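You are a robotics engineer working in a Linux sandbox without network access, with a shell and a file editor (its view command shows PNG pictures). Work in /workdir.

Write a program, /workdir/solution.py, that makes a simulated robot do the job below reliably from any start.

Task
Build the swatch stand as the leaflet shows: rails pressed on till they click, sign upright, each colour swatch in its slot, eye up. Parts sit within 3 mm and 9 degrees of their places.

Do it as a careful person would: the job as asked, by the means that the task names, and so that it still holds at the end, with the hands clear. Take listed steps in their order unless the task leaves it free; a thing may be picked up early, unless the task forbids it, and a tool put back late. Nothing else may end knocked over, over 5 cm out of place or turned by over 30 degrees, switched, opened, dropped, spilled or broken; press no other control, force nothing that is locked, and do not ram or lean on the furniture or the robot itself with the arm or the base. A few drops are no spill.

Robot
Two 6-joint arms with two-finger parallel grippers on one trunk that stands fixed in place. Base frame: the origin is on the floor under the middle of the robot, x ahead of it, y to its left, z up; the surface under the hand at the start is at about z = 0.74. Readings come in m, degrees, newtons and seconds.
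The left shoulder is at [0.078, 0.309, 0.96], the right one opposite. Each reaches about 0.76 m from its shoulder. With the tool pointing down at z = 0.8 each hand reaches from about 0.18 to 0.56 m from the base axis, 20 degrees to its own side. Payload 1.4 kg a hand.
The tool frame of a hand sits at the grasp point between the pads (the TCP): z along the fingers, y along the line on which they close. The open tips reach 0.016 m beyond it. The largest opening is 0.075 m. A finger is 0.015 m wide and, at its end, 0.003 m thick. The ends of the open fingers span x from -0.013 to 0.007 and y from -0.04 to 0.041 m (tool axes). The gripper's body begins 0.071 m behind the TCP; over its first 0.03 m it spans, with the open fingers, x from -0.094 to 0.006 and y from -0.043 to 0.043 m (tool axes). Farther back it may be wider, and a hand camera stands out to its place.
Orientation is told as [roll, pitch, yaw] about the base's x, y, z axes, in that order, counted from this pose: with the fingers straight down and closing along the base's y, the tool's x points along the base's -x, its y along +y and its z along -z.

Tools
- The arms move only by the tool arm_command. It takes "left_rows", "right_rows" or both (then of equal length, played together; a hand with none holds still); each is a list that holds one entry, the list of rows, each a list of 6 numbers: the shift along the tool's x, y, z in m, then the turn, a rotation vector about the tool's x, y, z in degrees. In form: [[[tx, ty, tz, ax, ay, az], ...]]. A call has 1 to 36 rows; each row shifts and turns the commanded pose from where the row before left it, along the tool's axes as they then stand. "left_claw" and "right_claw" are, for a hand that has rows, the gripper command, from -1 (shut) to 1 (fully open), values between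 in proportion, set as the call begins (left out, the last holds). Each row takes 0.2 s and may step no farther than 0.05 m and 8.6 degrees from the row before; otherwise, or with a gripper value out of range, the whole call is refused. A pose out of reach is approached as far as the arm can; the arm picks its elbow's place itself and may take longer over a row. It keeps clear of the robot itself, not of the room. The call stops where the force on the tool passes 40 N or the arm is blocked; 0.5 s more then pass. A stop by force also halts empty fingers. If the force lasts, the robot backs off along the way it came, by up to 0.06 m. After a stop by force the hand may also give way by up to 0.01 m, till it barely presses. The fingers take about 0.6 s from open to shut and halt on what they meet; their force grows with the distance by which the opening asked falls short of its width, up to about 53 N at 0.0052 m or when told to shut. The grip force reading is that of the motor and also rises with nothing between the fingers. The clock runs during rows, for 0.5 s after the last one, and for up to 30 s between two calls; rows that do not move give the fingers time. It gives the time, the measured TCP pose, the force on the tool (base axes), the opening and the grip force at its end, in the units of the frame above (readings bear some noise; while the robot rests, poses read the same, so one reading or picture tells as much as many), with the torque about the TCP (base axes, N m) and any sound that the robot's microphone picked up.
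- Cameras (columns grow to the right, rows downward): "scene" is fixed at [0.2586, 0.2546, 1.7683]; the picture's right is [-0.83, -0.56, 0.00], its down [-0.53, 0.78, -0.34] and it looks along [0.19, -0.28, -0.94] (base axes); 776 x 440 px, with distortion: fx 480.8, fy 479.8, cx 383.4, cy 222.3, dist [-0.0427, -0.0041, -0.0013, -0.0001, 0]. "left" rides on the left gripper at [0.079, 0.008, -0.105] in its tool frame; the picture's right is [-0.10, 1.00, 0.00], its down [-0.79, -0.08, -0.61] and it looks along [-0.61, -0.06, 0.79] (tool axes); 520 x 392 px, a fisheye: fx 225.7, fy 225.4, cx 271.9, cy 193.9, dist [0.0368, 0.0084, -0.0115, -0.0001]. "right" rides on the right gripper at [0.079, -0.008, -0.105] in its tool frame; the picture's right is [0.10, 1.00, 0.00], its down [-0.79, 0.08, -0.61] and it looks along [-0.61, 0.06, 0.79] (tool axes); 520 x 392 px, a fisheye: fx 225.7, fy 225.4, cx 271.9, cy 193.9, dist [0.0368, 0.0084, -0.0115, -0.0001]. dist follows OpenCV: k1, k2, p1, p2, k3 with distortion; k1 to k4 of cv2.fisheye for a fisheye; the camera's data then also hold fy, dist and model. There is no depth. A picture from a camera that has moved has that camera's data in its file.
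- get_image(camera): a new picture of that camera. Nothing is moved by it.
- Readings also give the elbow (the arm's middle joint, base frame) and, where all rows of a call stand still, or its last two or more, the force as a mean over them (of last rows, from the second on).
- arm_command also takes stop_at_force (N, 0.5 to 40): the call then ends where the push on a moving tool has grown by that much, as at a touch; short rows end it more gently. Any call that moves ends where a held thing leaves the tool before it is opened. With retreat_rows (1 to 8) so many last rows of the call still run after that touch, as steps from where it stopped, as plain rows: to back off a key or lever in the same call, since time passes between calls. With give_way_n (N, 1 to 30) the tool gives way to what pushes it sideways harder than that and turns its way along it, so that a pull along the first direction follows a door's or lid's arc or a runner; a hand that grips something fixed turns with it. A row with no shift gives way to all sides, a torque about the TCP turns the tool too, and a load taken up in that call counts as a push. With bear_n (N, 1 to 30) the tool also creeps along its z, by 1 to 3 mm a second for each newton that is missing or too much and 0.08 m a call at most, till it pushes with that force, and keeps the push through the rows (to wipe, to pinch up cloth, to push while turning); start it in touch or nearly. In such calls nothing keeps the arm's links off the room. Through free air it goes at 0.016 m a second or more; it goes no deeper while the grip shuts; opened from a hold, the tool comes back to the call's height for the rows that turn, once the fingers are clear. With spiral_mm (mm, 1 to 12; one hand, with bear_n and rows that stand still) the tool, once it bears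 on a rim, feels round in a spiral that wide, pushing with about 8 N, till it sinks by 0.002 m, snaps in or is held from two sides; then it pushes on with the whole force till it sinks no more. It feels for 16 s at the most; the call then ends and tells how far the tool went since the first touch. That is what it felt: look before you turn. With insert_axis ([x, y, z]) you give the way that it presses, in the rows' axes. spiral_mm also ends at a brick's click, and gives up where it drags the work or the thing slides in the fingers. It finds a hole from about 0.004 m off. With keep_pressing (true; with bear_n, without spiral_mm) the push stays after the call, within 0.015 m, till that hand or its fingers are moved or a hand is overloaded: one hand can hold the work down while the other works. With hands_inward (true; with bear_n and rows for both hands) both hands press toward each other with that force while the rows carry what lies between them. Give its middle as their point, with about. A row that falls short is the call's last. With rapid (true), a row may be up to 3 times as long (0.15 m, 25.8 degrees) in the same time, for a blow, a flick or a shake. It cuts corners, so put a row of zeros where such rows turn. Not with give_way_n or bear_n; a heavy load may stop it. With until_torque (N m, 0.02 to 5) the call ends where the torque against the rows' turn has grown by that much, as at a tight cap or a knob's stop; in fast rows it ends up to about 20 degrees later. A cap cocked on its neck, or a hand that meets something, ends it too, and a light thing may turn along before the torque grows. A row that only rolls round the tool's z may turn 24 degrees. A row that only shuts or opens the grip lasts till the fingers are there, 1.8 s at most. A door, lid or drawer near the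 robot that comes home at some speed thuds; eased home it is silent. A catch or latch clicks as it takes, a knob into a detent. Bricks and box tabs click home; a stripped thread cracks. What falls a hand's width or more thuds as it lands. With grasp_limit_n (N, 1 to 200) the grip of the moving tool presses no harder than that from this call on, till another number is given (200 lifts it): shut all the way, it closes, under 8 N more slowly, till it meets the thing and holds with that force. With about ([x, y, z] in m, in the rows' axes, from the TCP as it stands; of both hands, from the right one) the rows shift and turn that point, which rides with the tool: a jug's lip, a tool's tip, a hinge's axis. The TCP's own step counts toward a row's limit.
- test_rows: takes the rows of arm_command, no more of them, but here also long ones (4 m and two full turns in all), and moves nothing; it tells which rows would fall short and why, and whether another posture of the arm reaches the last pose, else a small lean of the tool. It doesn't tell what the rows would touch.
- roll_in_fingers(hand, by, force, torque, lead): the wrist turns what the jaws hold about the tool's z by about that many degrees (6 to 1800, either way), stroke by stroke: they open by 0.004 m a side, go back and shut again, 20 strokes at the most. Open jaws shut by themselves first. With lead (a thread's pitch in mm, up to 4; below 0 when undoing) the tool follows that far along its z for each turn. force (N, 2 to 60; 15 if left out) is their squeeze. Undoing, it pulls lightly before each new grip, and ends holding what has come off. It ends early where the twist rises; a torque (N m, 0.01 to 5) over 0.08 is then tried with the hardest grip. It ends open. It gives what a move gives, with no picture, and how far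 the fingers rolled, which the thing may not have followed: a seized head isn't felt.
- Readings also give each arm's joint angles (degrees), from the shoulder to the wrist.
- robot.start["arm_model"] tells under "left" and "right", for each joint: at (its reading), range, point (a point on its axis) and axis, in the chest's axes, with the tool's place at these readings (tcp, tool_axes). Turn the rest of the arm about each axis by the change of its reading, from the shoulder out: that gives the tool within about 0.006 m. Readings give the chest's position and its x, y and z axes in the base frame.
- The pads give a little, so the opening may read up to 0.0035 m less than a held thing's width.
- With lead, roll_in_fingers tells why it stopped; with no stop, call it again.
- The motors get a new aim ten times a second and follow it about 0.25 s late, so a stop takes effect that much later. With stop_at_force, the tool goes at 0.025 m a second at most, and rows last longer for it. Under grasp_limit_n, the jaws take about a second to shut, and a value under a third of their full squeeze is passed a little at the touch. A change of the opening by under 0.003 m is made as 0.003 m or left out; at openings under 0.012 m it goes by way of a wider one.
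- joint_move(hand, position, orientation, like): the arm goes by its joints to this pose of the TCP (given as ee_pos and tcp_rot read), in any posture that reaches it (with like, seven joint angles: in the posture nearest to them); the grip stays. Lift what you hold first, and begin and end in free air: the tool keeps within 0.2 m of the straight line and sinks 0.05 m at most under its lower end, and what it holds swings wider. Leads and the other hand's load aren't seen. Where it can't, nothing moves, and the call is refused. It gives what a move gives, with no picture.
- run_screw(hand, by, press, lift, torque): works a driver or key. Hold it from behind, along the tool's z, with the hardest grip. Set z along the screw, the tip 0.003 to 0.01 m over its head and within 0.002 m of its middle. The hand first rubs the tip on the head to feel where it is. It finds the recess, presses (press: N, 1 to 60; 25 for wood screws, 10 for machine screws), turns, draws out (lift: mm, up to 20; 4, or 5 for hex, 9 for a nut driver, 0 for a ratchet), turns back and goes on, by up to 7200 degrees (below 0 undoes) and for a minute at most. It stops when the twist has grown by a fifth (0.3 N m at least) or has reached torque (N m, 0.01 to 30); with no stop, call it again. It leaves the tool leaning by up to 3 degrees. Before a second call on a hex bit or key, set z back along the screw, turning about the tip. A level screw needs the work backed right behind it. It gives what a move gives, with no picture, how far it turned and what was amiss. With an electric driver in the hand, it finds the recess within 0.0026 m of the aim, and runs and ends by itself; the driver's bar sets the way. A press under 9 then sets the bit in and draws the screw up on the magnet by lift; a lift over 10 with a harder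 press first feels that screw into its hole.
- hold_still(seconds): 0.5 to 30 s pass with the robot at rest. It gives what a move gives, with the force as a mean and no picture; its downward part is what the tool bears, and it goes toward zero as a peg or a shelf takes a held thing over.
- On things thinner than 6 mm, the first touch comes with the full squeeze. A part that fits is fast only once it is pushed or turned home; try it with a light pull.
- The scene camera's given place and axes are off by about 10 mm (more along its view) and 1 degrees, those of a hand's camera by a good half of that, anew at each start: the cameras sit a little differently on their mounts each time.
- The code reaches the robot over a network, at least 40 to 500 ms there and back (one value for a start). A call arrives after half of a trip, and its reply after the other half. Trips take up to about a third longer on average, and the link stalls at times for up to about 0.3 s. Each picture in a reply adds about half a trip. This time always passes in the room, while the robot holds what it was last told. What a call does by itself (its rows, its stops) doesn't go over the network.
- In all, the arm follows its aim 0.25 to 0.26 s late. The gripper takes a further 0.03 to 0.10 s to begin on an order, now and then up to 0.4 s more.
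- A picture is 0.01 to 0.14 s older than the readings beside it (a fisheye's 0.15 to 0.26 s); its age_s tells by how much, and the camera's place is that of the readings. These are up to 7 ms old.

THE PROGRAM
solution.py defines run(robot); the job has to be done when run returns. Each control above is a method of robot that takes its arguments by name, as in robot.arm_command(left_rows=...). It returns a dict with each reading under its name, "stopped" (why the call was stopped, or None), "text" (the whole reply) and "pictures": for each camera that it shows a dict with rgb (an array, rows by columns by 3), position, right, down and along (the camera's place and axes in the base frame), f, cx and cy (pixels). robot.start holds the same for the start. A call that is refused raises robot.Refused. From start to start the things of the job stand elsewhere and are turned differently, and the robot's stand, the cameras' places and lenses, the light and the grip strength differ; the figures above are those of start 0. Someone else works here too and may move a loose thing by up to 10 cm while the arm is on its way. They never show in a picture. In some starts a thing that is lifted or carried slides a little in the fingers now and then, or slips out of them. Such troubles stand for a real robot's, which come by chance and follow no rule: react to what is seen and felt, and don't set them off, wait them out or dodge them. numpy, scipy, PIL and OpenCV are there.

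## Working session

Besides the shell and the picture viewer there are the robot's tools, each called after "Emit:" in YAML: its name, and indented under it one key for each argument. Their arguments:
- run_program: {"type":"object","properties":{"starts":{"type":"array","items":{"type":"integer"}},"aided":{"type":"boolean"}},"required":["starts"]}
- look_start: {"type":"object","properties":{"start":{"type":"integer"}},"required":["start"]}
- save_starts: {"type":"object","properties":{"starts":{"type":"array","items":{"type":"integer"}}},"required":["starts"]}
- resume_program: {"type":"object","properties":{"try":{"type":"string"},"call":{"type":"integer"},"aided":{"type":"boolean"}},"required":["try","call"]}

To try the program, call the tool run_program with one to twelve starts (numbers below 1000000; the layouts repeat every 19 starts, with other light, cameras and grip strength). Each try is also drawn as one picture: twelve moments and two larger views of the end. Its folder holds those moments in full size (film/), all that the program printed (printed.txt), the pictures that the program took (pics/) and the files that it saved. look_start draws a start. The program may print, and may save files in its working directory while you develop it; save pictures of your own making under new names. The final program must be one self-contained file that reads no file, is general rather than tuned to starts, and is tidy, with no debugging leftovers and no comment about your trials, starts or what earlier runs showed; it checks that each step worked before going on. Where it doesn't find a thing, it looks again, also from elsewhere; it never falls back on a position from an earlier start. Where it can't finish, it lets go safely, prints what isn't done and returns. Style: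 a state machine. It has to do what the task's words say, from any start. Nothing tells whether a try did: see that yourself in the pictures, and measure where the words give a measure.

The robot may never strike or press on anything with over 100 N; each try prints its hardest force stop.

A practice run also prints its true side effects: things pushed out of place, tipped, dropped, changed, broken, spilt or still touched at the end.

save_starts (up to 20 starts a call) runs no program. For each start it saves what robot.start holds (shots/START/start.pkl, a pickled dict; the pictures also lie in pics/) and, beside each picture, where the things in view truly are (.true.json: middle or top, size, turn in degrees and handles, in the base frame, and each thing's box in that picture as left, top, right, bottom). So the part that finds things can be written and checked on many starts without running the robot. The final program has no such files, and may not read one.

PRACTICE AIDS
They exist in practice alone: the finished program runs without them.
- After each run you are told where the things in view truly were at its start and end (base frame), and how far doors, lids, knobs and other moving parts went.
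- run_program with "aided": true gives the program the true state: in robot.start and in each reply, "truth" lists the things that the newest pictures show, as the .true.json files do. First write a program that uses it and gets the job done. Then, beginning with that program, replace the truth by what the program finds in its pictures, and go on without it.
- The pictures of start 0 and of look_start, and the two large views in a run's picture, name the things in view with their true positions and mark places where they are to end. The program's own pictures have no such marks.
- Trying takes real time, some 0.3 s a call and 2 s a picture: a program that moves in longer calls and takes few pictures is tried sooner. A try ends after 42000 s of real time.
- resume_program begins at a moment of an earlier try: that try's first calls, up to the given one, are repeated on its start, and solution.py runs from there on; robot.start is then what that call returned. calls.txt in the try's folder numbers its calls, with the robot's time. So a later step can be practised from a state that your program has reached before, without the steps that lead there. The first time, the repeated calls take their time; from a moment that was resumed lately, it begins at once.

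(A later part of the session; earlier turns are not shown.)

```bash
cd /workdir; cat src/a_base.py
```

```text
"""Builds the swatch stand: rails on the plinth, swatches in their slots, sign in the ridge.

Lengths are in mm and angles in degrees unless a name says otherwise. Both hand cameras feed one
Kalman filter that holds the poses of all parts and the errors of the arms; a state machine (Job)
picks, places and checks one part after the other.
"""
import re
from functools import cache
from itertools import product

import cv2
import numpy as np
from scipy.optimize import linear_sum_assignment
from scipy.spatial.transform import Rotation

# ---------------------------------------------------------------- geometry

UP = np.array([0.0, 0.0, 1.0])
TOOL_DOWN = np.diag([-1.0, 1.0, -1.0])
TABLE_Z = 740.0


def rx(angle):
    c, s = np.cos(np.radians(angle)), np.sin(np.radians(angle))
    return np.array([[1, 0, 0], [0, c, -s], [0, s, c]])


def ry(angle):
    c, s = np.cos(np.radians(angle)), np.sin(np.radians(angle))
    return np.array([[c, 0, s], [0, 1, 0], [-s, 0, c]])


def rz(angle):
    c, s = np.cos(np.radians(angle)), np.sin(np.radians(angle))
    return np.array([[c, -s, 0], [s, c, 0], [0, 0, 1]])


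def unit(vector):
    return vector / np.linalg.norm(vector)


def pose(position=(0, 0, 0), rotation=np.eye(3)):
    T = np.eye(4)
    T[:3, :3], T[:3, 3] = rotation, position
    return T


def inv(T):
    return pose(-T[:3, :3].T @ T[:3, 3], T[:3, :3].T)


def apply(T, points):
    return np.asarray(points, float) @ T[:3, :3].T + T[:3, 3]


def shifted(T, shift):
    return pose(T[:3, 3] + shift, T[:3, :3])


def nudged(T, step):
    """T shifted by step[:3] and turned about its own origin by step[3:] (rad), in its parent's axes."""
    return pose(T[:3, 3] + step[:3], Rotation.from_rotvec(step[3:]).as_matrix() @ T[:3, :3])


def difference(A, B):
    """The step for which nudged(A, step) is B."""
    return np.r_[B[:3, 3] - A[:3, 3], Rotation.from_matrix(B[:3, :3] @ A[:3, :3].T).as_rotvec()]


def distance(A, B):
    step = difference(A, B)
    return np.linalg.norm(step[:3]), np.degrees(np.linalg.norm(step[3:]))


def yaw_of(T):
    return np.degrees(np.arctan2(T[1, 0], T[0, 0]))


def wrap(angle, period=360):
    return (angle + period / 2) % period - period / 2


def tool_pose(position, yaw=0, lean=0, tilt=0):
    """A tool pointing down, leaning its tips away from its camera and tilted across the jaws."""
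    return pose(position, rz(yaw) @ rx(tilt) @ ry(-lean) @ TOOL_DOWN)


def ring(corners):
    """Each corner of a closed outline with the next one."""
    return zip(corners, corners[1:] + corners[:1])


def spread(shift, turn):
    """Six standard deviations (mm, rad) from one or three values each in mm and degrees."""
    return np.r_[np.broadcast_to(shift, 3), np.radians(np.broadcast_to(turn, 3))]


def frame_twists(origin, axes):
    """World twists (velocity at the world origin, turn) of shifts along and turns about given axes."""
    return np.block([[axes, np.cross(origin, axes.T).T], [np.zeros((3, 3)), axes]])


# ---------------------------------------------------------------- estimation

class Belief:
    """Joint covariance of everything that is estimated; each owner keeps its own mean."""

    def __init__(self):
        self.cov = np.zeros((0, 0))
        self.owners = []

    def add(self, owner, sigma):
        start = len(self.cov)
        owner.block = np.arange(start, start + len(sigma))
        self.cov = np.pad(self.cov, (0, len(sigma)))
        self.owners.append(owner)
        self.loosen(owner.block, sigma)

    def loosen(self, block, sigma):
        self.cov[block, block] += np.square(sigma)

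    def fade(self, block, keep, sigma):
        """Keeps only a share of what is known of a block and fills up with a fresh prior."""
        keep = np.broadcast_to(keep, len(block))
        self.cov[block] *= keep[:, None]
        self.cov[:, block] *= keep
        self.loosen(block, sigma * np.sqrt(1 - keep ** 2))

    def shift(self, step):
        for owner in self.owners:
            if step[owner.block].any():
                owner.nudge(step[owner.block])

    def save(self):
        return self.cov.copy(), [(owner.parent, owner.mean) for owner in self.owners]

    def restore(self, saved):
        self.cov = saved[0].copy()
        for owner, (parent, mean) in zip(self.owners, saved[1]):
            owner.parent, owner.mean = parent, mean


class Frame:
    """An estimated pose (mean) in a parent frame; no parent means the robot's base."""

    def __init__(self, belief, parent=None, mean=np.eye(4), sigma=np.zeros(6)):
        self.belief, self.parent, self.mean = belief, parent, mean
        belief.add(self, sigma)

    @property
    def T(self):
        return self.parent.T @ self.mean if self.parent else self.mean

    def nudge(self, step):
        self.mean = nudged(self.mean, step)

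    def put(self, parent, mean, sigma):
        self.parent, self.mean = parent, mean
        self.belief.fade(self.block, 0.0, sigma)

    def loosen(self, sigma, pivot=None):
        """Allows for a motion by shifts and by turns about a pivot, both in the parent's axes."""
        lever = np.zeros(3) if pivot is None else pivot - self.mean[:3, 3]
        motions = frame_twists(lever, np.eye(3)) * sigma
        self.belief.cov[np.ix_(self.block, self.block)] += motions @ motions.T

    def twists(self):
        """World twist of this frame for each entry of the belief."""
        G = self.parent.twists() if self.parent else np.zeros((6, len(self.belief.cov)))
        G[:, self.block] = frame_twists(self.T[:3, 3], self.parent.T[:3, :3] if self.parent else np.eye(3))
        return G


class Pin:
    """A pose that is taken as exact relative to a frame."""

    def __init__(self, frame, T):
        self.frame, self.belief, self.twists, self.mean = frame, frame.belief, frame.twists, inv(frame.T) @ T

    @property
    def T(self):
        return self.frame.T @ self.mean


# ---------------------------------------------------------------- arms

UPPER_ARM, FOREARM, FOREARM_BEND, WRIST_LINK = 264.0, 252.24, 13.76, 74.0
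WRIST_TO_TCP = np.array([44.0, 0.0, 166.3])
JOINT_LOW = np.array([-120, -88, 0, -88, -88, -118])
JOINT_HIGH = np.array([120, 118, 175, 88, 88, 118])
OFFSET_SIGMA = np.radians([1.0, 1.0, 1.0, 2.0, 2.5, 2.5])
SAG = np.radians([0.0, 0.0, 1.6, 2.9, 1.7, 0.0])
SAG_SIGMA = np.radians([0.0, 1.0, 1.5, 3.0, 3.0, 2.0])
PLAY_SIGMA = np.radians([0.1, 0.08, 0.1, 0.2, 0.3, 0.3])
BACKLASH = np.array([0.1, 0, 0, 0, 0, 0.04])
STIFFNESS = np.array([80, 80, 80, 10, 10, 10])
FRICTION_LAG = np.array([0.25, 0.3, 0.25, 0.4, 0.4, 0.4])


def frame_room(T):
    """How far the hand's camera is in front of or above the robot's frame."""
    x, _, z = apply(T, (79, 0, -105))
    return max(x - 200, z - 870)


class Arm:
    """One arm: kinematics, latest readings, and the estimated difference between read and true joints.

    The difference (mean, rad) is a fixed offset, a sag under the hand's weight and a changing play;
    the slack of the gears comes on top of it.
    """

    def __init__(self, name, belief, start):
        self.name, self.belief = name, belief
        self.side = 1 if name == "left" else -1
        self.base = np.array([60.0, 300.0 * self.side, 960.0])
        self.mean = np.r_[np.zeros(6), SAG, np.zeros(6)]
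        belief.add(self, np.r_[OFFSET_SIGMA, SAG_SIGMA, PLAY_SIGMA])
        self.parent = self.joints = self.held = self.grip_width = self.cached = None
        self.slack = np.zeros(6)
        self.read(start)
        self.command, self.gain = self.reading, np.ones(3, np.float32)
        self.droop, self.friction, self.heading = np.zeros(6), FRICTION_LAG.copy(), np.zeros(6)
        self.mount = inv(self.reading) @ camera_pose(start["pictures"][name])
        self.camera = Frame(belief, self, self.mount, spread((6, 4, 8), 0.5))

    def read(self, reply):
        roll, pitch, yaw = reply[self.name + "_tcp_rot"]
        self.reading = pose(1000 * np.array(reply[self.name + "_ee_pos"]), rz(yaw) @ ry(pitch) @ rx(roll) @ TOOL_DOWN)
        self.opening = 1000 * reply[self.name + "_opening"]
        joints = self.inverse(self.reading)[0]
        if self.joints is not None:
            self.slack = np.clip(self.slack - (joints - self.joints), -BACKLASH, BACKLASH)
            self.forget_play(np.exp(-np.abs(joints - self.joints).mean() / 3 - np.abs(joints - self.joints) / 2))
        self.joints = joints

    def forget_play(self, keep):
        self.belief.fade(self.block[12:], keep, PLAY_SIGMA)
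        self.mean = np.r_[self.mean[:12], self.mean[12:] * keep]

    def nudge(self, step):
        self.mean = self.mean + step

    def chain(self, q):
        """TCP pose, and a point on and the direction of each joint axis."""
        plane = rz(q[0])
        shoulder = self.base + plane[:, 0] * 20
        elbow = shoulder + plane @ ry(q[1]) @ UP * UPPER_ARM
        fold = elbow + plane @ ry(q[1] + q[2] - FOREARM_BEND) @ UP * FOREARM
        link = plane @ ry(q[1] + q[2] + q[3] - 180)
        wrist = fold - link[:, 2] * WRIST_LINK
        hand = link @ rx(q[4]) @ rz(q[5])
        T = pose(wrist + hand @ TOOL_DOWN @ WRIST_TO_TCP, hand @ TOOL_DOWN)
        points = np.array([self.base, shoulder, elbow, fold, wrist, wrist])
        return T, points, np.array([UP, plane[:, 1], plane[:, 1], plane[:, 1], link[:, 0], hand[:, 2]])

    def inverse(self, T):
        """Joint angles for a TCP pose, and the room left to the nearest limit (mm of reach or degrees)."""
        wrist = T[:3, 3] - T[:3, :3] @ WRIST_TO_TCP - self.base
        azimuth = np.degrees(np.arctan2(wrist[1], wrist[0]))
        M = rz(-azimuth) @ T[:3, :3] @ TOOL_DOWN
        pitch = np.arctan2(M[0, 2], M[2, 2])
        out = np.hypot(*wrist[:2]) - 20 + WRIST_LINK * np.sin(pitch)
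        high = wrist[2] + WRIST_LINK * np.cos(pitch)
        span = np.hypot(out, high)
        bend = np.arccos(np.clip((span ** 2 - UPPER_ARM ** 2 - FOREARM ** 2) / (2 * UPPER_ARM * FOREARM), -1, 1))
        shoulder = np.arctan2(out, high) - np.arctan2(FOREARM * np.sin(bend), UPPER_ARM + FOREARM * np.cos(bend))
        elbow = bend + np.radians(FOREARM_BEND)
        q = np.r_[azimuth, np.degrees([shoulder, elbow, pitch + np.pi - shoulder - elbow,
                                       np.arcsin(np.clip(-M[1, 2], -1, 1)), np.arctan2(M[1, 0], M[1, 1])])]
        return q, min(UPPER_ARM + FOREARM - span, (q - JOINT_LOW).min(), (JOINT_HIGH - q).min())

    def levers(self, q):
        """Lever (m) of the hand's weight about each joint."""
        T, points, axes = self.chain(q)
        return (axes * np.cross(T[:3, 3] - 130 * T[:3, 2] - points, -UP)).sum(1) / 1000

    def error(self, q):
        return np.degrees(self.mean[:6] + self.mean[6:12] * self.levers(q) + self.mean[12:]) + self.slack

    @property
    def T(self):
        """Where the tool truly is."""
        if not self.cached or self.cached[0] is not self.joints or self.cached[1] is not self.mean:
            self.cached = self.joints, self.mean, self.chain(self.joints + self.error(self.joints))[0]
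        return self.cached[2]

    def twists(self):
        _, points, axes = self.chain(self.joints + self.error(self.joints))
        joint = np.vstack([np.cross(points, axes).T, axes.T])
        G = np.zeros((6, len(self.belief.cov)))
        G[:, self.block] = np.hstack([joint, joint * self.levers(self.joints), joint])
        return G

    def aim(self, T):
        """The joint readings at which the tool truly is at T."""
        q = self.inverse(T)[0]
        return q - self.error(q)

    def commanded(self, q):
        """The pose to command so that the joints come to these readings, the elbow kept a little bent."""
        q = q + self.droop
        q = q + max(0, FOREARM_BEND + 6 - q[2]) * np.array([0, -0.49, 1, -0.51, 0, 0])
        return self.chain(np.clip(q, JOINT_LOW, JOINT_HIGH))[0]

    def wind_up(self, force, point):
        """How far the joints have to be commanded beyond their place to exert a force (N) at a point."""
        _, points, axes = self.chain(self.joints + self.error(self.joints))
        return np.degrees((axes * np.cross(point - points, force)).sum(1) / 1000 / STIFFNESS)

    def learn_lag(self, travel):
        """Splits what the joints fell short of their command into a droop and a friction part."""
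        surprise = self.inverse(self.command)[0] - self.joints - self.droop - self.heading * self.friction
        surprise *= (travel * self.heading > 0.05) | (surprise * self.heading > 0)
        self.droop += 0.55 * surprise
        self.friction = np.clip(self.friction + 0.12 * surprise * self.heading, 0.1, 1.5)

    def room(self, T):
        """The least margin of a true tool pose to the joint limits, the reach and the robot's own frame."""
        q, room = self.inverse(T)
        if room < -10:
            return room
        read = self.chain(q - self.error(q))[0]
        return min(room, self.inverse(read)[1], frame_room(read))


# ---------------------------------------------------------------- parts

COLOURS = dict(
    table=(174, 155, 120), tray=(172, 165, 146), wood=(218, 184, 132), plinth=(80, 80, 82), bevel=(58, 58, 58),
    steel=(150, 150, 152), sign=(228, 228, 228), finger=(70, 70, 72),
    white=(230, 230, 230), grey=(150, 155, 160), brown=(150, 108, 80), black=(58, 57, 55),
    green=(70, 160, 95), teal=(55, 162, 160), blue=(70, 108, 205), purple=(130, 85, 185),
    red=(198, 65, 60), orange=(238, 125, 55), yellow=(232, 198, 55), pink=(225, 118, 165))
SIDE_LIGHT = np.array([0.63, 0.59, 0.54])
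SIDE_LIGHTS = np.array([SIDE_LIGHT, (0.38, 0.35, 0.31), (0.95, 0.93, 0.9)])
ROWS = dict(high=("white", "grey", "brown", "black"), middle=("green", "teal", "blue", "purple"),
            low=("red", "orange", "yellow", "pink"))
RAIL_HEIGHT = dict(low=16, middle=32, high=48)
RAIL_Y = dict(low=-62, middle=-14, high=34)
SLOT_X, SLOT_DEPTH, RIDGE_DEPTH, CHAMFER = (-60, -20, 20, 60), 10, 14, 1.5
SLAB, RAIL_Z, RIDGE_TOP, RIDGE_Y, TENON_X, TENON_TOP = 13, 13.4, 27, 78.5, 87, 22
CORNER = 8
TRAY_FLOOR, STRIP_TOP, SIGN_STRIP_X = 4, 16, 100
TRAY_PLACES = tuple(product((-85, -25), (-70, 0, 70)))


class Body(Frame):
    """A part made of convex pieces, with dark holes in top faces and the edges that cameras can follow.

    Its origin is the middle of its underside, x runs along it and z is up. Each piece lies between
    a low and a high bound along each of the normals, the first three of which are x, y and z.
    Its bars (a frame at the fingertips' height, and a width) are what it can be slid by.
    """

    def __init__(self, belief, name, slants=()):
        super().__init__(belief)
        self.name, self.kind, self.holder, self.seat = name, name, None, None
        self.normals = np.array([*np.eye(3), *slants])
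        self.low, self.high = np.zeros((2, 0, len(self.normals)))
        self.colour, self.points, self.tangents = np.zeros((3, 0, 3))
        self.holes, self.bars = np.zeros((0, 5)), []

    def piece(self, corners, colour):
        bounds = np.array(corners) @ self.normals.T
< truncated lines 366-579 >
...    self.tints.pop(swatch, None)

    def blurred(self, sigma):
        if sigma not in self.levels:
            self.levels[sigma] = cv2.GaussianBlur(self.levels[0], (0, 0), sigma)
        return self.levels[sigma]

    def project(self, points, T=None):
        T = self.camera.T if T is None else T
        local = (points - T[:3, 3]) @ T[:3, :3]
        radius = np.hypot(local[..., 0], local[..., 1]) + 1e-9
        angle = np.minimum(np.arctan2(radius, local[..., 2]), 1.5)
        return local[..., :2] * (angle * np.polyval(self.lens, angle ** 2) / radius)[..., None] * self.focal + self.centre

    def rays(self, pixels):
        plane = (pixels - self.centre) / self.focal
        angle = radius = np.linalg.norm(plane, axis=-1) + 1e-12
        for _ in range(4):
            angle = radius / np.polyval(self.lens, angle ** 2)
        return np.concatenate([plane * (np.sin(angle) / radius)[..., None], np.cos(angle)[..., None]], -1) @ self.camera.T[:3, :3].T

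    def finger(self, points, side):
        """Points of a finger, in the tool's axes, at the present opening."""
        return (points + (0, self.arm.opening / 2, 0)) * (1, side, 1)

    def clear_of_gripper(self):
        height, width = self.rgb.shape[:2]
        clear = np.zeros((height, width), np.uint8)
        cv2.circle(clear, (width // 2, height // 2), 245, 1, -1)
        front = self.project(np.array([[8, y, -56] for y in np.linspace(-75, 75, 9)]), self.camera.mean)
        cv2.fillPoly(clear, [np.vstack([front, (front[-1, 0], height), (front[0, 0], height)]).astype(np.int32)], 0)
        for side in (-1, 1):
            for outline in (np.vstack([FINGER_OUTER, FINGER_ROOT[:3]]), np.vstack([FINGER_ROOT[2:0:-1], FINGER_ROOT[3:], FINGER_INNER])):
                outline = np.linspace(outline, np.roll(outline, -1, 0), 5, axis=1).reshape(-1, 3)
                pixels = self.project(self.finger(outline, side), self.camera.mean)
                cv2.fillPoly(clear, [pixels.round().astype(np.int32)], 0)
        return cv2.erode(clear, np.ones((7, 7), np.uint8), borderValue=0).astype(bool)

    def hide(self, points):
        """Leaves out the part of the picture that something convex covers."""
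        hull = cv2.convexHull(self.project(points).round().astype(np.int32))
        cover = cv2.fillConvexPoly(np.zeros(self.clear.shape, np.uint8), hull, 1)
        self.clear &= ~cv2.dilate(cover, np.ones((5, 5), np.uint8)).astype(bool)

    def sees(self, pixels):
        at = np.clip(pixels + 0.5, 0, np.array(self.clear.shape[::-1]) - 1).astype(int)
        return self.clear[at[..., 1], at[..., 0]]


class Marks:
    """Points on visible edges, each with the steps of colour that are expected across it in different light."""

    def __init__(self, view, points, tangents, owners):
        self.view, self.points, self.owners = view, points, owners
        self.pixels = view.project(points)
        run = view.project(points + tangents) - self.pixels
        self.length = np.linalg.norm(run, axis=1) + 1e-9
        self.along = run / self.length[:, None]
        self.across = self.along[:, ::-1] * (1, -1)
        self.step = np.zeros((len(points), 1, 3), np.float32)

    def __len__(self):
        return len(self.points)

    def keep(self, which):
        for name in ("points", "owners", "pixels", "length", "along", "across", "step"):
            setattr(self, name, getattr(self, name)[which])
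        return self

    @classmethod
    def on_bodies(cls, view, bodies, scene, gap=2.5, lights=SIDE_LIGHTS):
        marks = cls(view, np.vstack([apply(b.T, b.points) for b in bodies]),
                    np.vstack([b.tangents @ b.T[:3, :3].T for b in bodies]),
                    np.concatenate([np.full(len(b.points), k) for k, b in enumerate(bodies)]))
        spaced = np.diff(np.floor(np.cumsum(np.minimum(marks.length / gap, 1)) + 1e-6), prepend=-1) > 0
        marks.keep(spaced & view.sees(marks.pixels) & (marks.length > 0.25))
        eye = view.camera.T[:3, 3]
        ranges = np.linalg.norm(marks.points - eye, axis=1)
        marks.keep(cast(scene, eye, (marks.points - eye) / ranges[:, None])[0] > ranges - 1.2)
        beside = marks.pixels[:, None] + np.array([-1.6, -0.25, 0.25, 1.6])[:, None] * marks.across[:, None]
        reach, *surface = cast(scene, eye, view.rays(beside.reshape(-1, 2)), view.tints)
        colours = np.stack([shaded(*surface, light) for light in lights], 1).reshape(-1, 4, len(lights), 3)
        steps = np.diff(np.minimum(colours, 255 * view.gain) @ OPPONENT.T, axis=1)
        sizes = np.linalg.norm(steps[:, :, 0], axis=2)
        marks.step = steps[:, 1].astype(np.float32)
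        outward = np.sign(reach[2::4] - reach[1::4])[:, None]
        for k, body in enumerate(bodies):
            own = marks.owners == k
            if body in view.tints and own.any():
                beyond = sample(view.blurred(1), marks.pixels[own] + 6 * outward[own] * marks.across[own])
                marks.step[own, 1:] = marks.step[own, :1]
                marks.step[own, 0] = outward[own] * (beyond - OPPONENT @ view.tints[body])
        return marks.keep((sizes[:, 1] > 14) & (sizes[:, 0] + sizes[:, 2] < 0.45 * sizes[:, 1]))

    @classmethod
    def on_fingers(cls, view):
        points, tangents = [], []
        for side, line in product((-1, 1), (FINGER_OUTER, FINGER_TIP, FINGER_INNER)):
            line = apply(view.arm.T, view.finger(line, side))
            for a, b in zip(line, line[1:]):
                points += [a + (b - a) * t for t in np.linspace(0.1, 0.9, 8)]
                tangents += [(b - a) * side / 8] * 8
        marks = cls(view, np.array(points), np.array(tangents), np.zeros(len(points), int))
        marks.step[:] = OPPONENT @ np.subtract(COLOURS["table"], COLOURS["finger"])
        return marks

    def match(self, change):
        """Part of a colour change that lies along each mark's step, and how well it fits (0 to 1)."""
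        sizes = np.linalg.norm(self.step, axis=2, keepdims=True) + 1e-6
        along = np.max([np.einsum("...c,...c->...", change, way) for way in (self.step / np.maximum(sizes, 14)).swapaxes(0, 1)], 0)
        strength = np.clip(along / (0.3 * sizes[:, 0, 0] + 8), -0.3, 1)
        return along, strength * along ** 2 / (np.einsum("...c,...c->...", change, change) + 1e-3)

    def agreement(self, pixels, blur=0):
        image, reach = self.view.blurred(blur), self.across * (1 + 0.8 * blur)
        return self.match(sample(image, pixels + reach) - sample(image, pixels - reach))[1]

    def score(self):
        return self.agreement(self.pixels).sum() / (len(self) + 3) if len(self) else 0.0

    def find(self, pixels, radius):
        """Offset across each mark to the best edge within the radius, and that edge's quality."""
        offsets = np.arange(-radius - 1.5, radius + 1.51, 0.5)
        line = pixels + offsets[:, None, None] * self.across
        profile = sum(sample(self.view.levels[0], line + t * self.along) for t in (-1, 0, 1)) / 3
        strength, quality = self.match(profile[4:] - profile[:-4])
        peak = (strength[1:-1] >= strength[:-2]) & (strength[1:-1] > strength[2:])
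        rank = np.maximum(quality[1:-1], 0) * peak * np.exp(-0.5 * (offsets[3:-3, None] / radius) ** 2)
        best, each = rank.argmax(0) + 1, np.arange(len(self))
        before, at, after = (strength[best + k, each] for k in (-1, 0, 1))
        fine = np.clip(0.25 * (before - after) / np.minimum(before - 2 * at + after, -1e-6), -0.5, 0.5)
        return offsets[2:-2][best] + fine, quality[best, each] * (rank.max(0) > 0)

    def flow(self, twists):
        """Image motion of each mark (n, 2, m) for m twists of its owner relative to the camera."""
        rate = np.stack([self.view.project(self.points + 0.01 * e) - self.pixels for e in np.eye(3)], -1) / 0.01
        twists = twists[self.owners]
        return rate @ (twists[:, :3] + np.cross(twists[:, 3:], self.points[:, :, None], axis=1))

    def solve(self, flow, step, spent, radii):
        """Robust least squares for a step in units of the prior, of which some is spent already."""
        slope = np.einsum("nc,ncm->nm", self.across, flow)
        for radius in radii:
            offset, quality = self.find(self.pixels + flow @ step, radius)
            wanted, noise = slope @ step + offset, max(radius / 4, EDGE_NOISE)
            for scale in (2 * noise, noise, noise):
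                weight = quality / (1 + ((wanted - slope @ step) / scale) ** 2)
                weight *= min(1, 25 / (weight.sum() + 1e-9)) / EDGE_NOISE ** 2
                information = slope.T @ (slope * weight[:, None]) + np.eye(len(step))
                step = np.linalg.solve(information, slope.T @ (weight * wanted) - spent)
        return step, information


def fit(view, frames, make_marks, need, close=False):
    """Updates the belief from the edges of some frames in a view, without a search if they are known
    to be close. Returns the agreement (0 to 1); below the needed one nothing is changed."""
    belief = view.camera.belief
    saved = belief.save()
    G = np.vstack([frame.twists() - view.camera.twists() for frame in frames])
    variance, axes = np.linalg.eigh(G @ belief.cov @ G.T)
    used = variance > 1e-10
    basis = belief.cov @ G.T @ axes[:, used] / np.sqrt(variance[used])
    twists = (G @ basis).reshape(len(frames), 6, -1)
    spent = np.zeros(used.sum())
    for radii in ((6, 4, 3, 2), (3, 2, 1.5), (1.5, 1.5))[2 * close:]:
        marks = make_marks()
        if len(marks) < 8:
            belief.restore(saved)
            return 0.0
        flow = marks.flow(twists)
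        step = np.zeros(len(spent)) if close or spent.any() else search(marks, flow, radii)
        step, information = marks.solve(flow, step, spent, radii[-3:])
        belief.shift(basis @ step)
        spent = spent + step
    score = make_marks().score()
    if score < need:
        belief.restore(saved)
    else:
        belief.cov -= basis @ (np.eye(len(spent)) - np.linalg.inv(information)) @ basis.T
    return score


def search(marks, flow, radii):
    """The best starting step among random draws from the prior."""
    none = np.zeros(flow.shape[2])
    blur = np.sqrt(np.mean(np.sum(flow ** 2, (1, 2))))
    if blur < 1.2:
        return none
    random = np.random.default_rng(0)
    few = random.permutation(len(marks))[:200]
    some = Marks.__new__(Marks)
    some.__dict__.update(marks.__dict__)
    some.keep(few)
    draws = np.vstack([none, 1.2 * random.normal(size=(int(min(2500, 60 * blur ** 2)), len(none)))])
    scores = some.agreement(some.pixels + (flow[few] @ draws.T).transpose(2, 0, 1), 2).mean(1)
    steps = [some.solve(flow[few], draws[k], none, radii)[0] for k in np.argsort(-scores)[:8]]
    return max(steps, key=lambda step: marks.agreement(marks.pixels + flow @ step).mean() - 0.002 * step @ step)


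def family(holder, scene):
    """A body and everything that sits in it."""
    return [holder] + [part for body in scene if body.parent is holder for part in family(body, scene)]


def no_bonus(view, T, shifts):
    return 0.0


def scan(view, bodies, scene, poses, shifts, blur, bonus=no_bonus):
    """Tries the first body, with what sits in it, at each pose with each shift. Returns placings, best first."""
    tried, body = [], bodies[0]
    before, body.parent = (body.parent, body.mean), None
    for body.mean in poses:
        marks = Marks.on_bodies(view, bodies, list(dict.fromkeys(scene + bodies)), gap=5, lights=[SIDE_LIGHT])
        if len(marks) < 8:
            continue
        marks.keep(np.unique(np.linspace(0, len(marks) - 1, 70).astype(int)))
        pixels = view.project(marks.points + shifts[:, None])
        seen = view.sees(pixels)
        scores = 2 * (marks.agreement(pixels, blur) * seen).sum(1) / (seen.sum(1) + len(marks)) + bonus(view, body.T, shifts)
        tried += [(scores[k], shifted(body.T, shifts[k])) for k in np.argsort(-scores)[:12]]
    body.parent, body.mean = before
    return [T for _, T in sorted(tried, key=lambda item: -item[0])[:150]]


def distinct(poses, count):
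    kept = []
    for T in poses:
        if len(kept) < count and not any(np.all(np.less(distance(T, other), (8, 6))) for other in kept):
            kept.append(T)
    return kept


def choose(views, body, scene, guesses, sigma, need, bonus=no_bonus):
    """Fits a body to the views from each guess and leaves it at the best result. Returns its score, or 0."""
    belief, bodies, scene = body.belief, family(body, scene), list(dict.fromkeys(scene + [body]))
    start, best, result = belief.save(), need, None
    for T in distinct(guesses, len(guesses)):
        body.put(None, T, sigma)
        for view in views:
            fit(view, bodies, lambda: Marks.on_bodies(view, bodies, scene), 0.1)
        marks = [Marks.on_bodies(view, bodies, scene) for view in views]
        score = sum(each.score() * len(each) for each in marks) / (sum(map(len, marks)) + 10)
        score += np.sum(bonus(views[0], body.T, np.zeros((1, 3))))
        if score > best:
            best, result = score, belief.save()
        belief.restore(start)
    if not result:
        return 0.0
    belief.restore((start[0], result[1]))
    body.put(None, body.T, sigma * (6, 6, 1, 1, 1, 3))
    for view in views:
        fit(view, bodies, lambda: Marks.on_bodies(view, bodies, scene), 0.1, close=True)
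    return best


def hunt(views, body, scene, poses, shifts, need, blur=2, tries=8, bonus=no_bonus):
    """Searches views for a body that rests on something level."""
    guesses = [T for view in views for T in distinct(scan(view, [body], scene, poses, shifts, blur, bonus), tries)]
    return choose(views, body, scene, guesses, ON_LEVEL, need, bonus)


def swatch_contrast(view, T, shifts):
    """How far the places for swatches in a tray stand out from the gaps beside them (0 to 0.5)."""
    spots = apply(T, [[(x, y + side, 36) for side in (0, -33, 33)] for x, y in TRAY_PLACES])
    colours = sample(view.blurred(2), view.project(spots + shifts[:, None, None]))
    contrast = np.linalg.norm(colours[:, :, 1:] - colours[:, :, :1], axis=3).min(2)
    return 0.5 * np.minimum(contrast / 70, 1).mean(1)


def upper_colour(view, swatch):
    spots = apply(swatch.T, [(x, 0, z) for x in range(-9, 10, 3) for z in range(26, 45, 3)])
    return np.median(sample(view.rgb, view.project(spots)), 0) * view.gain


def name_colours(colours, names):
    """Gives each measured colour a different one of the names."""
    def features(rgb):
        return np.log(np.asarray(rgb, float) + 15) @ OPPONENT.T
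    lit = [COLOURS[name] * SIDE_LIGHT * 1.05 for name in names]
    cost = np.linalg.norm(features(colours)[:, None] - features(lit), axis=2)
    return [names[k] for k in linear_sum_assignment(cost ** 2)[1]]


def grid(half_x, half_y, step_x, step_y, rotation=np.eye(3)):
    xs, ys = (step * np.arange(-(half // step), half // step + 1) for half, step in ((half_x, step_x), (half_y, step_y)))
    return np.array([(x, y, 0) for x in xs for y in ys]) @ rotation.T
```

```bash
cd /workdir; sed -n 364,582p src/a_base.py
```

```text
    def piece(self, corners, colour):
        bounds = np.array(corners) @ self.normals.T
        self.low, self.high = np.vstack([self.low, bounds.min(0)]), np.vstack([self.high, bounds.max(0)])
        self.colour = np.vstack([self.colour, COLOURS[colour]])

    def box(self, low, high, colour, edges="tvb"):
        """Adds a box with its top (t), vertical (v) and bottom (b) edges."""
        self.piece([low, high], colour)
        corners = [(low[0], low[1]), (high[0], low[1]), (high[0], high[1]), (low[0], high[1])]
        for a, b in ring(corners):
            ends = dict(t=((*a, high[2]), (*b, high[2])), b=((*a, low[2]), (*b, low[2])),
                        v=((*a, low[2]), (*a, high[2])))
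            for kind in edges:
                self.edge(*ends[kind])

    def outside(self, points):
        """How far each point lies outside each piece's box along x, y and z (below 0: between its faces)."""
        local = apply(inv(self.T), points)[:, None]
        return np.maximum(self.low[:, :3] - local, local - self.high[:, :3])

    def hole(self, x, y, z, half_x, half_y):
        """Adds a hole with a chamfered mouth."""
        self.holes = np.vstack([self.holes, (x, y, z, half_x, half_y)])
        for rim in (0, CHAMFER):
            corners = [(x + i * (half_x + rim), y + j * (half_y + rim), z - CHAMFER + rim)
                       for i, j in ((-1, -1), (1, -1), (1, 1), (-1, 1))]
            for a, b in ring(corners):
                self.edge(a, b, trim=0.5 + rim)

    def edge(self, a, b, step=2.0, trim=1.5):
        run = np.subtract(b, a, dtype=float)
        length = np.linalg.norm(run)
        count = max(1, round((length - 2 * trim) / step))
        along = trim + (np.arange(count) + 0.5) / count * (length - 2 * trim)
        self.points = np.vstack([self.points, a + along[:, None] * run / length])
        self.tangents = np.vstack([self.tangents, np.tile(run * step / length, (count, 1))])


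def make_plinth(belief):
    body = Body(belief, "plinth")
    body.box((-105, -92, 5), (105, 92, SLAB - 2), "bevel", "tb")
    body.box((-103, -90, 3), (103, 90, SLAB), "plinth", "t")
    body.box((-95, RIDGE_Y - 9, SLAB), (95, RIDGE_Y + 9, RIDGE_TOP), "plinth", "tv")
    body.hole(0, RIDGE_Y, RIDGE_TOP, 85.4, 2.3)
    body.bars.append((pose((0, RIDGE_Y, SLAB + 3.5)), 18))
    for x, y in product((-TENON_X, TENON_X), RAIL_Y.values()):
        body.box((x - 5, y - 2, SLAB), (x + 5, y + 2, TENON_TOP - 0.6), "steel", "t")
    return body


def make_tray(belief):
    body = Body(belief, "tray")
    body.box((-127.5, -135, 0), (127.5, 135, TRAY_FLOOR), "tray", "")
    for a, b in (((-127.5, -135), (-127.5, 135)), ((-127.5, -135), (127.5, -135)), ((-127.5, 135), (127.5, 135))):
        body.edge((*a, 0), (*b, 0))
    for side in (-1, 1):
        body.box((126 * side - 1.5, -135, TRAY_FLOOR), (126 * side + 1.5, 135, 12), "tray", "tb" if side < 0 else "")
        body.box((-127.5, 133.5 * side - 1.5, TRAY_FLOOR), (127.5, 133.5 * side + 1.5, 12), "tray", "tb")
    for x in sorted({x for x, _ in TRAY_PLACES}):
        body.box((x - 7, -105, TRAY_FLOOR), (x + 7, 105, STRIP_TOP), "tray")
        body.bars.append((pose((x, 0, TRAY_FLOOR + 3.5), rz(90)), 14))
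    return body


def make_rail(belief, name):
    body = Body(belief, name + " rail")
    body.kind, body.height, body.width, body.depth = "rail", RAIL_HEIGHT[name], 22, TENON_TOP - RAIL_Z
    body.box((-99, -11, 0), (99, 11, body.height), "wood")
    for x in SLOT_X:
        body.hole(x, 0, body.height, 15.35, 2.3)
    for x in (-TENON_X, TENON_X):
        body.hole(x, 0, body.height, 5.9, 2.3)
    return body


def make_swatch(belief):
    body = Body(belief, "swatch", [ry(angle) @ UP for angle in (-60, -30, 30, 60)])
    body.kind, body.height, body.width, body.depth = "swatch", 50, 4, SLOT_DEPTH
    half = [(15, 0)] + [(15 - CORNER, 50 - CORNER) + CORNER / ry(15)[0, 0] * ry(angle)[::2, 2] for angle in (75, 45, 15)]
    outline = half + [(-x, z) for x, z in half[::-1]]
    body.piece([(x, y, z) for x, z in outline for y in (-2, 2)], "grey")
    for (a, b), y in product(ring(outline), (-2, 2)):
        body.edge((a[0], y, a[1]), (b[0], y, b[1]), trim=0.06 * np.hypot(a[0] - b[0], a[1] - b[1]))
    return body


def make_sign(belief):
    body = Body(belief, "sign")
    body.kind, body.height, body.width, body.depth = "sign", 128, 4, RIDGE_DEPTH
    body.box((-85, -2, 0), (85, 2, 128), "sign")
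    for z, names in zip((119.7, 108.5, 97.2), ROWS.values()):
        for x, name in zip((11, 30.5, 50, 69.5), names):
            corners = [(x + i * 8.5, -2.02, z + j * 5) for i, j in ((-1, -1), (1, -1), (1, 1), (-1, 1))]
            body.piece([*corners, (x, 0, z)], name)
            for a, b in ring(corners):
                body.edge(a, b, step=4)
    return body


def make_leaflet(belief):
    body = Body(belief, "leaflet")
    body.box((150, -215, 0), (330, 215, 300), "sign", "")
    return body


# ---------------------------------------------------------------- vision

OPPONENT = np.array([[1 / 3, 1 / 3, 1 / 3], [1.5, -1.5, 0], [0.9, 0.9, -1.8]], np.float32)
EDGE_NOISE = 0.35
ON_LEVEL = spread((5, 5, 0.3), (0.1, 0.1, 3))
FACE_SPOTS = np.array(list(product((-9, -3, 3, 9), (0,), range(5, 46, 5))))
FINGER_OUTER = np.array([[7.2, 2.6, 13.6], [7.15, 5.35, -1], [7.25, 7.64, -14.2], [7.3, 15.9, -34], [7.3, 23.4, -52]])
FINGER_INNER = np.array([[-37.55, 1.58, -24], [-23.5, 0.5, -9], [-12.4, 0.05, 4], [-1.4, 0.17, 15]])
FINGER_TIP = np.array([[7.6, 0.9, 12.2], [7.4, 1.7, 12.85]])
FINGER_ROOT = np.array([[7.3, 27, -60], [7.3, 0, -60], [7.3, 0, 14], [-70, 4, -58]])


def camera_pose(picture):
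    U, _, V = np.linalg.svd(np.array([picture["right"], picture["down"], picture["along"]]).T)
    return pose(1000 * np.array(picture["position"]), U @ V)


def sample(image, pixels):
    flat = pixels.reshape(-1, 2).astype(np.float32)
    grid = np.pad(flat, ((0, -len(flat) % 1024), (0, 0))).reshape(-1, 1024, 2)
    values = cv2.remap(image, grid, None, cv2.INTER_LINEAR, borderMode=cv2.BORDER_REPLICATE)
    return values.reshape(-1, 3)[:len(flat)].reshape(*pixels.shape[:-1], 3)


def cast(bodies, eye, rays, tints=()):
    """Range, colour and steepness (0 for a top face, 1 for a side) of what unit rays from the eye meet first.
    A body with a tint shows that colour all over."""
    reach = np.where(rays[:, 2] < -1e-3, (TABLE_Z - eye[2]) / np.minimum(rays[:, 2], -1e-3), 9e3)
    colour, steep = np.tile(np.array(COLOURS["table"], float), (len(rays), 1)), np.zeros(len(rays))
    for body in bodies:
        T = body.T
        normals = T[:3, :3] @ body.normals.T
        start, way = (eye - T[:3, 3]) @ normals, rays @ normals
        way[np.abs(way) < 1e-9] = 1e-9
        a, b = (body.low.min(0) - start) / way, (body.high.max(0) - start) / way
        leave = np.maximum(a, b).min(1)
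        near = np.nonzero((np.minimum(a, b).max(1) < np.minimum(leave, reach)) & (leave > 0))[0]
        if not len(near):
            continue
        a, b = (body.low - start) / way[near, None], (body.high - start) / way[near, None]
        walls = np.minimum(a, b)
        enter = walls.max(2)
        enter[(enter > np.maximum(a, b).min(2)) | (enter < 0)] = np.inf
        hit = np.nonzero(enter.min(1) < reach[near])[0]
        piece, near = enter[hit].argmin(1), near[hit]
        face, reach[near] = walls[hit, piece].argmax(1), enter[hit, piece]
        colour[near], steep[near] = body.colour[piece], np.minimum(1 + np.sign(way[near, face]) * normals[2, face], 1.2)
        if body in tints:
            colour[near], steep[near] = tints[body], 0
        start, way = start[:3], way[:, :3]
        off = (start + way[near] * reach[near, None])[:, None] - body.holes[:, :3]
        ray, hole = np.nonzero((np.abs(off[..., :2]) < body.holes[:, 3:] + CHAMFER).all(2) & (np.abs(off[..., 2]) < 1e-3))
        mouth = near[ray]
        deeper = CHAMFER / np.abs(way[mouth, 2])
        reach[mouth] += deeper
        colour[mouth[(np.abs(off[ray, hole, :2] + way[mouth, :2] * deeper[:, None]) < body.holes[hole, 3:]).all(1)]] *= 0.42
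    return reach, colour, steep


def colour_gap(seen, own):
    """How unlike its own colour a surface looks, below 1 for what light and shade can do."""
    seen, own = (np.log(np.add(rgb, 20)) @ OPPONENT.T for rgb in (seen, own))
    return np.linalg.norm((seen - own - (-0.42, 0.07, 0.12)) / (0.75, 0.25, 0.3) / (1, *[1 + 1.5 * np.hypot(*own[1:])] * 2), axis=-1)


def shaded(colour, steep, side_light=SIDE_LIGHT):
    return colour * (1 + (side_light - 1) * steep[:, None])


class View:
    """A picture from a hand's fisheye camera, in brightness and two colour differences."""

    def __init__(self, arm, picture, scene):
        self.arm, self.camera = arm, arm.camera
        self.rgb = picture["rgb"].astype(np.float32)
        self.focal = np.array([picture["f"], picture["fy"]])
        self.centre = np.array([picture["cx"], picture["cy"]])
        self.lens = np.r_[picture["dist"][3::-1], 1]
        self.clear = self.clear_of_gripper()
        self.gain = self.balance(scene)
        self.levels = {0: self.rgb * self.gain @ OPPONENT.T}
        self.tints = {}

    def balance(self, scene):
        """The gain for each colour channel that makes the picture as bright as the models."""
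        pixels = np.mgrid[80:450:10, 20:230:10].reshape(2, -1).T
        reach, *surface = cast(scene, self.camera.T[:3, 3], self.rays(pixels))
        expected, actual = shaded(*surface), sample(self.rgb, pixels) + 1
        ratio = (expected / actual)[self.sees(pixels) & (reach < 450) & (expected.min(1) > 90) & (actual.min(1) > 60)]
        if len(ratio) < 30:
            return self.arm.gain
        self.arm.gain = np.median(ratio, 0).astype(np.float32)
        return self.arm.gain

    def face_colour(self, swatch, scene):
        """The colour of a swatch's face, if enough of it shows."""
        eye, spots = self.camera.T[:3, 3], apply(swatch.T, FACE_SPOTS)
        ranges = np.linalg.norm(spots - eye, axis=1)
        rays, pixels = (spots - eye) / ranges[:, None], self.project(spots)
        slant = np.abs(rays @ swatch.T[:3, 1])
        shows = self.sees(pixels) & (slant > ranges / 600) & (cast(scene, eye, rays)[0] > ranges - 3 / (slant + 1e-6))
        return np.median(sample(self.rgb, pixels[shows]), 0) * self.gain if shows.sum() >= 8 else None

    def take_tints(self, swatches, scene):
        """Notes how the swatches look in this light, where that suits their own colours."""
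        for swatch in swatches:
            colour = self.face_colour(swatch, scene)
            if colour is not None and colour_gap(colour, swatch.colour[0]) < 1:
                self.tints[swatch] = colour
            else:
                self.tints.pop(swatch, None)

    def blurred(self, sigma):
        if sigma not in self.levels:
```

```bash
cd /workdir; cat src/b_rig.py
```

```text
from a_base import *

# ---------------------------------------------------------------- moving and looking

TIPS = np.array([3.0, 0.0, 14.0])
STILL = [0.0] * 6
DRAG = 0.15


class Trouble(Exception):
    """A step did not come out as it should; a thing may be lost and have to be found anew."""

    def __init__(self, message, lost=None):
        super().__init__(message)
        self.lost = lost


def between(A, B, step, turn):
    """Poses on the straight way from A to B, the last one being B."""
    shift, angle = distance(A, B)
    count = int(max(1, np.ceil(shift / step), np.ceil(angle / turn)))
    return [nudged(A, difference(A, B) * k / count) for k in range(1, count + 1)]


def row_between(A, B):
    step = inv(A) @ B
    return [*map(float, step[:3, 3] / 1000), *map(float, Rotation.from_matrix(step[:3, :3]).as_rotvec(degrees=True))]


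def tips_at(position, yaw=0, lean=0, tilt=0):
    """The tool pose that puts the middle of the fingertips at a place."""
    return tool_pose(position, yaw, lean, tilt) @ pose(-TIPS)


def looking_at(target, yaw, lean=25, reach=200):
    """The tool pose whose camera sees a place well clear of the fingers."""
    return tool_pose(target, yaw, lean) @ pose((0.31 * reach - 79, 0, 105 - 0.95 * reach))


def watching(target, side):
    """The tool pose whose camera sees a place from one side, out of the other hand's way."""
    return tool_pose(target + (-80, 205 * side, 85), -25 * side, 25) @ pose((-79, 0, 105))


@cache
def gripper_points(opening):
    """Points on the fingers, the gripper's body and its camera, in the tool's axes."""
    points = []
    for z in np.r_[15, 12:-61:-4]:
        rear, front = np.interp(-z, (-15, 24, 60), (-1.5, -38, -72)), np.interp(-z, (-15, -12), (3, 7.4))
        thick = np.interp(-z, (-15, 14, 52, 60), (2.5, 7.6, 23.4, 26))
        points += [(x, side * (opening / 2 + y), z) for x in np.linspace(rear, front, int((front - rear) / 4) + 2)
                   for y in (0, thick) for side in (-1, 1)]
    points += product(np.linspace(-94, 7, 9), np.linspace(-45, 45, 9), (-66,))
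    points += product(np.linspace(55, 100, 4), (-25, 0, 25), (-85,))
    return np.array(points)


def clearance(points, bodies):
    """Least distance from the points to the table and to the boxes of the bodies (below 0: inside)."""
    least = points[:, 2].min() - TABLE_Z
    for body in bodies:
        local = apply(inv(body.T), points)
        near = (np.maximum(body.low.min(0)[:3] - local, local - body.high.max(0)[:3]) < 25).all(1)
        if near.any():
            out = body.outside(points[near])
            least = min(least, (np.linalg.norm(np.maximum(out, 0), axis=2) + np.minimum(out.max(2), 0)).min())
    return least


class Rig:
    """The robot's two arms and cameras, and the things that have been found so far."""

    def __init__(self, robot):
        self.robot, self.belief, self.scene, self.unseen = robot, Belief(), [], []
        self.arms = [Arm(name, self.belief, robot.start) for name in ("left", "right")]
        self.ground = Frame(self.belief)
        self.reply, self.clicks = robot.start, 0

    def other(self, arm):
        return self.arms[1 - self.arms.index(arm)]

    def play(self, arm, commands, opening=None, rest=3, **options):
        """Runs an arm through commanded poses. Returns whether it got to the last one."""
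        if opening is not None:
            options[arm.name + "_claw"] = float(np.clip(opening / 37.5 - 1, -1, 1))
        poses = [arm.command]
        for T in commands:
            poses += between(poses[-1], T, 48, 8.4)
        poses += [poses[-1]] * rest
        for first in range(0, len(poses) - 1, 36):
            some = poses[first:first + 37]
            rows = [STILL if A is B else row_between(A, B) for A, B in zip(some, some[1:])]
            self.reply = self.robot.arm_command(**{arm.name + "_rows": [rows]}, **options)
            arrived = self.take_reply(arm, some)
            if not arrived:
                break
        if arm.held and opening is None and arm.opening < arm.grip_width / 2:
            part, arm.held = arm.held, None
            part.put(None, part.T, np.zeros(6))
            raise Trouble(f"the {part.name} slipped out of the fingers", part)
        return arrived

    def take_reply(self, arm, poses):
        """Notes the readings, any click, and the pose that the arm is now commanded to."""
        for each in self.arms:
            each.read(self.reply)
        self.clicks += bool(re.search("heard:.*(snap|click)", self.reply["text"]))
        short = re.search(r"out of reach.*?row (\d+).*?short by ([\d.]+) m and ([\d.]+)", self.reply["text"])
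        if self.reply["stopped"]:
            arm.command, arm.heading = arm.reading, np.zeros(6)
        elif short:
            A, B = poses[int(short[1]) - 1], poses[int(short[1])]
            shift, angle = distance(A, B)
            missing = (1000 * float(short[2]) + 5 * float(short[3])) / (shift + 5 * angle + 1e-6)
            arm.command = nudged(A, difference(A, B) * max(0, 1 - missing))
        else:
            arm.command = poses[-1]
        return not (self.reply["stopped"] or short)

    def move(self, arm, *targets, pace=30, free=True, load=0, **options):
        """Takes the true tool through the targets on straight lines, leading each joint by its friction.
        With a load (N), the held part bears down and is dragged along."""
        poses, commands, start = [arm.T], [], arm.joints
        for T in targets:
            poses += between(poses[-1], T, pace, pace / 5)
        joints = start
        for before, T in zip(poses, poses[1:]):
            goal = arm.aim(T)
            arm.heading = np.where(np.abs(goal - joints) > 0.04, np.sign(goal - joints), arm.heading)
            lead = arm.heading * (arm.friction + BACKLASH) + arm.slack
            if load:
                lead += arm.wind_up(load * (DRAG * unit((T - before)[:3, 3] + 1e-9) - UP), arm.held.T[:3, 3])
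            commands.append(arm.commanded(goal + lead))
            start, joints = joints, goal
        arrived = self.play(arm, commands, **options)
        if arrived and free and not load:
            arm.learn_lag(arm.joints - start)
        return arrived

    def push(self, arm, forces):
        """Presses the fingertips straight down with each force (N) in turn."""
        commands = [arm.commanded(arm.joints + arm.wind_up(-force * UP, apply(arm.T, TIPS))) for force in forces]
        self.play(arm, [shifted(T, (max(0, 2 - frame_room(T)), 0, 0)) for T in commands])
        arm.heading = np.zeros(6)

    def outline(self, arm, opening):
        """Points on a gripper and on what it holds, in the tool's axes."""
        load = [apply(arm.held.mean, arm.held.points[::6])] if arm.held else []
        return np.vstack([gripper_points(round(opening)), *load])

    def obstacles(self, arm):
        return [body for body in self.scene + self.unseen if body is not arm.held]

    def travel(self, arm, goal, opening=None):
        """Goes to a pose by the joints, as far over and in front of the things on the table as needed."""
        points, things, plans = self.outline(arm, max(opening or 0, arm.opening)), self.obstacles(arm), []
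        start = arm.T
        enough = min(20, *(clearance(apply(T, points), things) - 2 for T in (start, goal)))
        for rise, back in sorted(product((0, 30, 60, 100), (0, 50, 100, 160)), key=sum):
            top = max(start[2, 3], goal[2, 3]) + rise
            stops = [shifted(T, (-np.clip(T[0, 3] - 380, 0, back), 0, top - T[2, 3])) for T in (start, goal)] if rise + back else []
            if any(arm.room(T) < 1 for T in stops):
                continue
            joints = [arm.inverse(T)[0] for T in (start, *stops, goal)]
            way = [arm.chain(q)[0] for a, b in zip(joints, joints[1:])
                   for q in np.linspace(a, b, int(np.abs(b - a).max() / 4) + 2)[1:]][:-1] + [goal]
            plans.append((min(min(clearance(apply(T, points), things), 20 + frame_room(T)) for T in way), way))
            if plans[-1][0] >= enough:
                break
        if not self.move(arm, *max(plans, key=lambda plan: plan[0])[1], pace=45, opening=opening):
            raise Trouble("the arm was stopped on its way")

    def within_reach(self, arm, T):
        """The pose, drawn back toward the shoulder as far as the arm's reach asks."""
        for _ in range(40):
            if arm.inverse(T)[1] >= 2 and arm.inverse(arm.chain(arm.aim(T))[0])[1] >= 2:
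                break
            T = shifted(T, 4 * unit((arm.base - T[:3, 3]) * (1, 1, 0)))
        return T

    def settle(self, arm, T, within=1.0, tries=3):
        """Repeats a move until the readings are at its goal."""
        for _ in range(tries):
            shift, angle = distance(arm.T, T)
            if shift < within and angle < within / 2:
                return
            self.move(arm, T)

    def grip(self, arm, opening, **options):
        self.play(arm, [], opening, rest=1, **options)

    def look(self, arm):
        """A picture taken once the arm has come to rest."""
        for _ in range(3):
            picture = self.robot.get_image(camera=arm.name)["pictures"][arm.name]
            if distance(camera_pose(picture), arm.reading @ arm.mount)[0] < 2.5:
                break
            self.play(arm, [])
        view, other = View(arm, picture, self.scene), self.other(arm)
        if np.linalg.norm((other.T - arm.T)[:3, 3]) < 300:
            points = gripper_points(round(other.opening))
            _, y, z = points.T
            for piece in (z < -55, (z > -61) & (y <= 0), (z > -61) & (y >= 0)):
                view.hide(apply(other.T, points[piece]))
        view.take_tints([body for body in self.scene if body.kind == "swatch"], self.scene)
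        return view

    def see(self, view, *bodies, need=0.4):
        """Fits bodies to a view. Returns the agreement, or 0 if it is less than needed."""
        score = fit(view, bodies, lambda: Marks.on_bodies(view, bodies, self.scene), need)
        return score * (score >= need)

    def follow(self, view, bodies, sigmas, pivot=None):
        """Like see, but while the fit is poor allows for ever wider motions of the first body."""
        start, best, result = self.belief.save(), 0.0, None
        for sigma in sigmas:
            bodies[0].loosen(sigma, pivot)
            score = self.see(view, *bodies)
            if score > best + 0.06:
                best, result = score, self.belief.save()
            self.belief.restore(start)
            if best > 0.72:
                break
        self.belief.restore(result or start)
        return best
```

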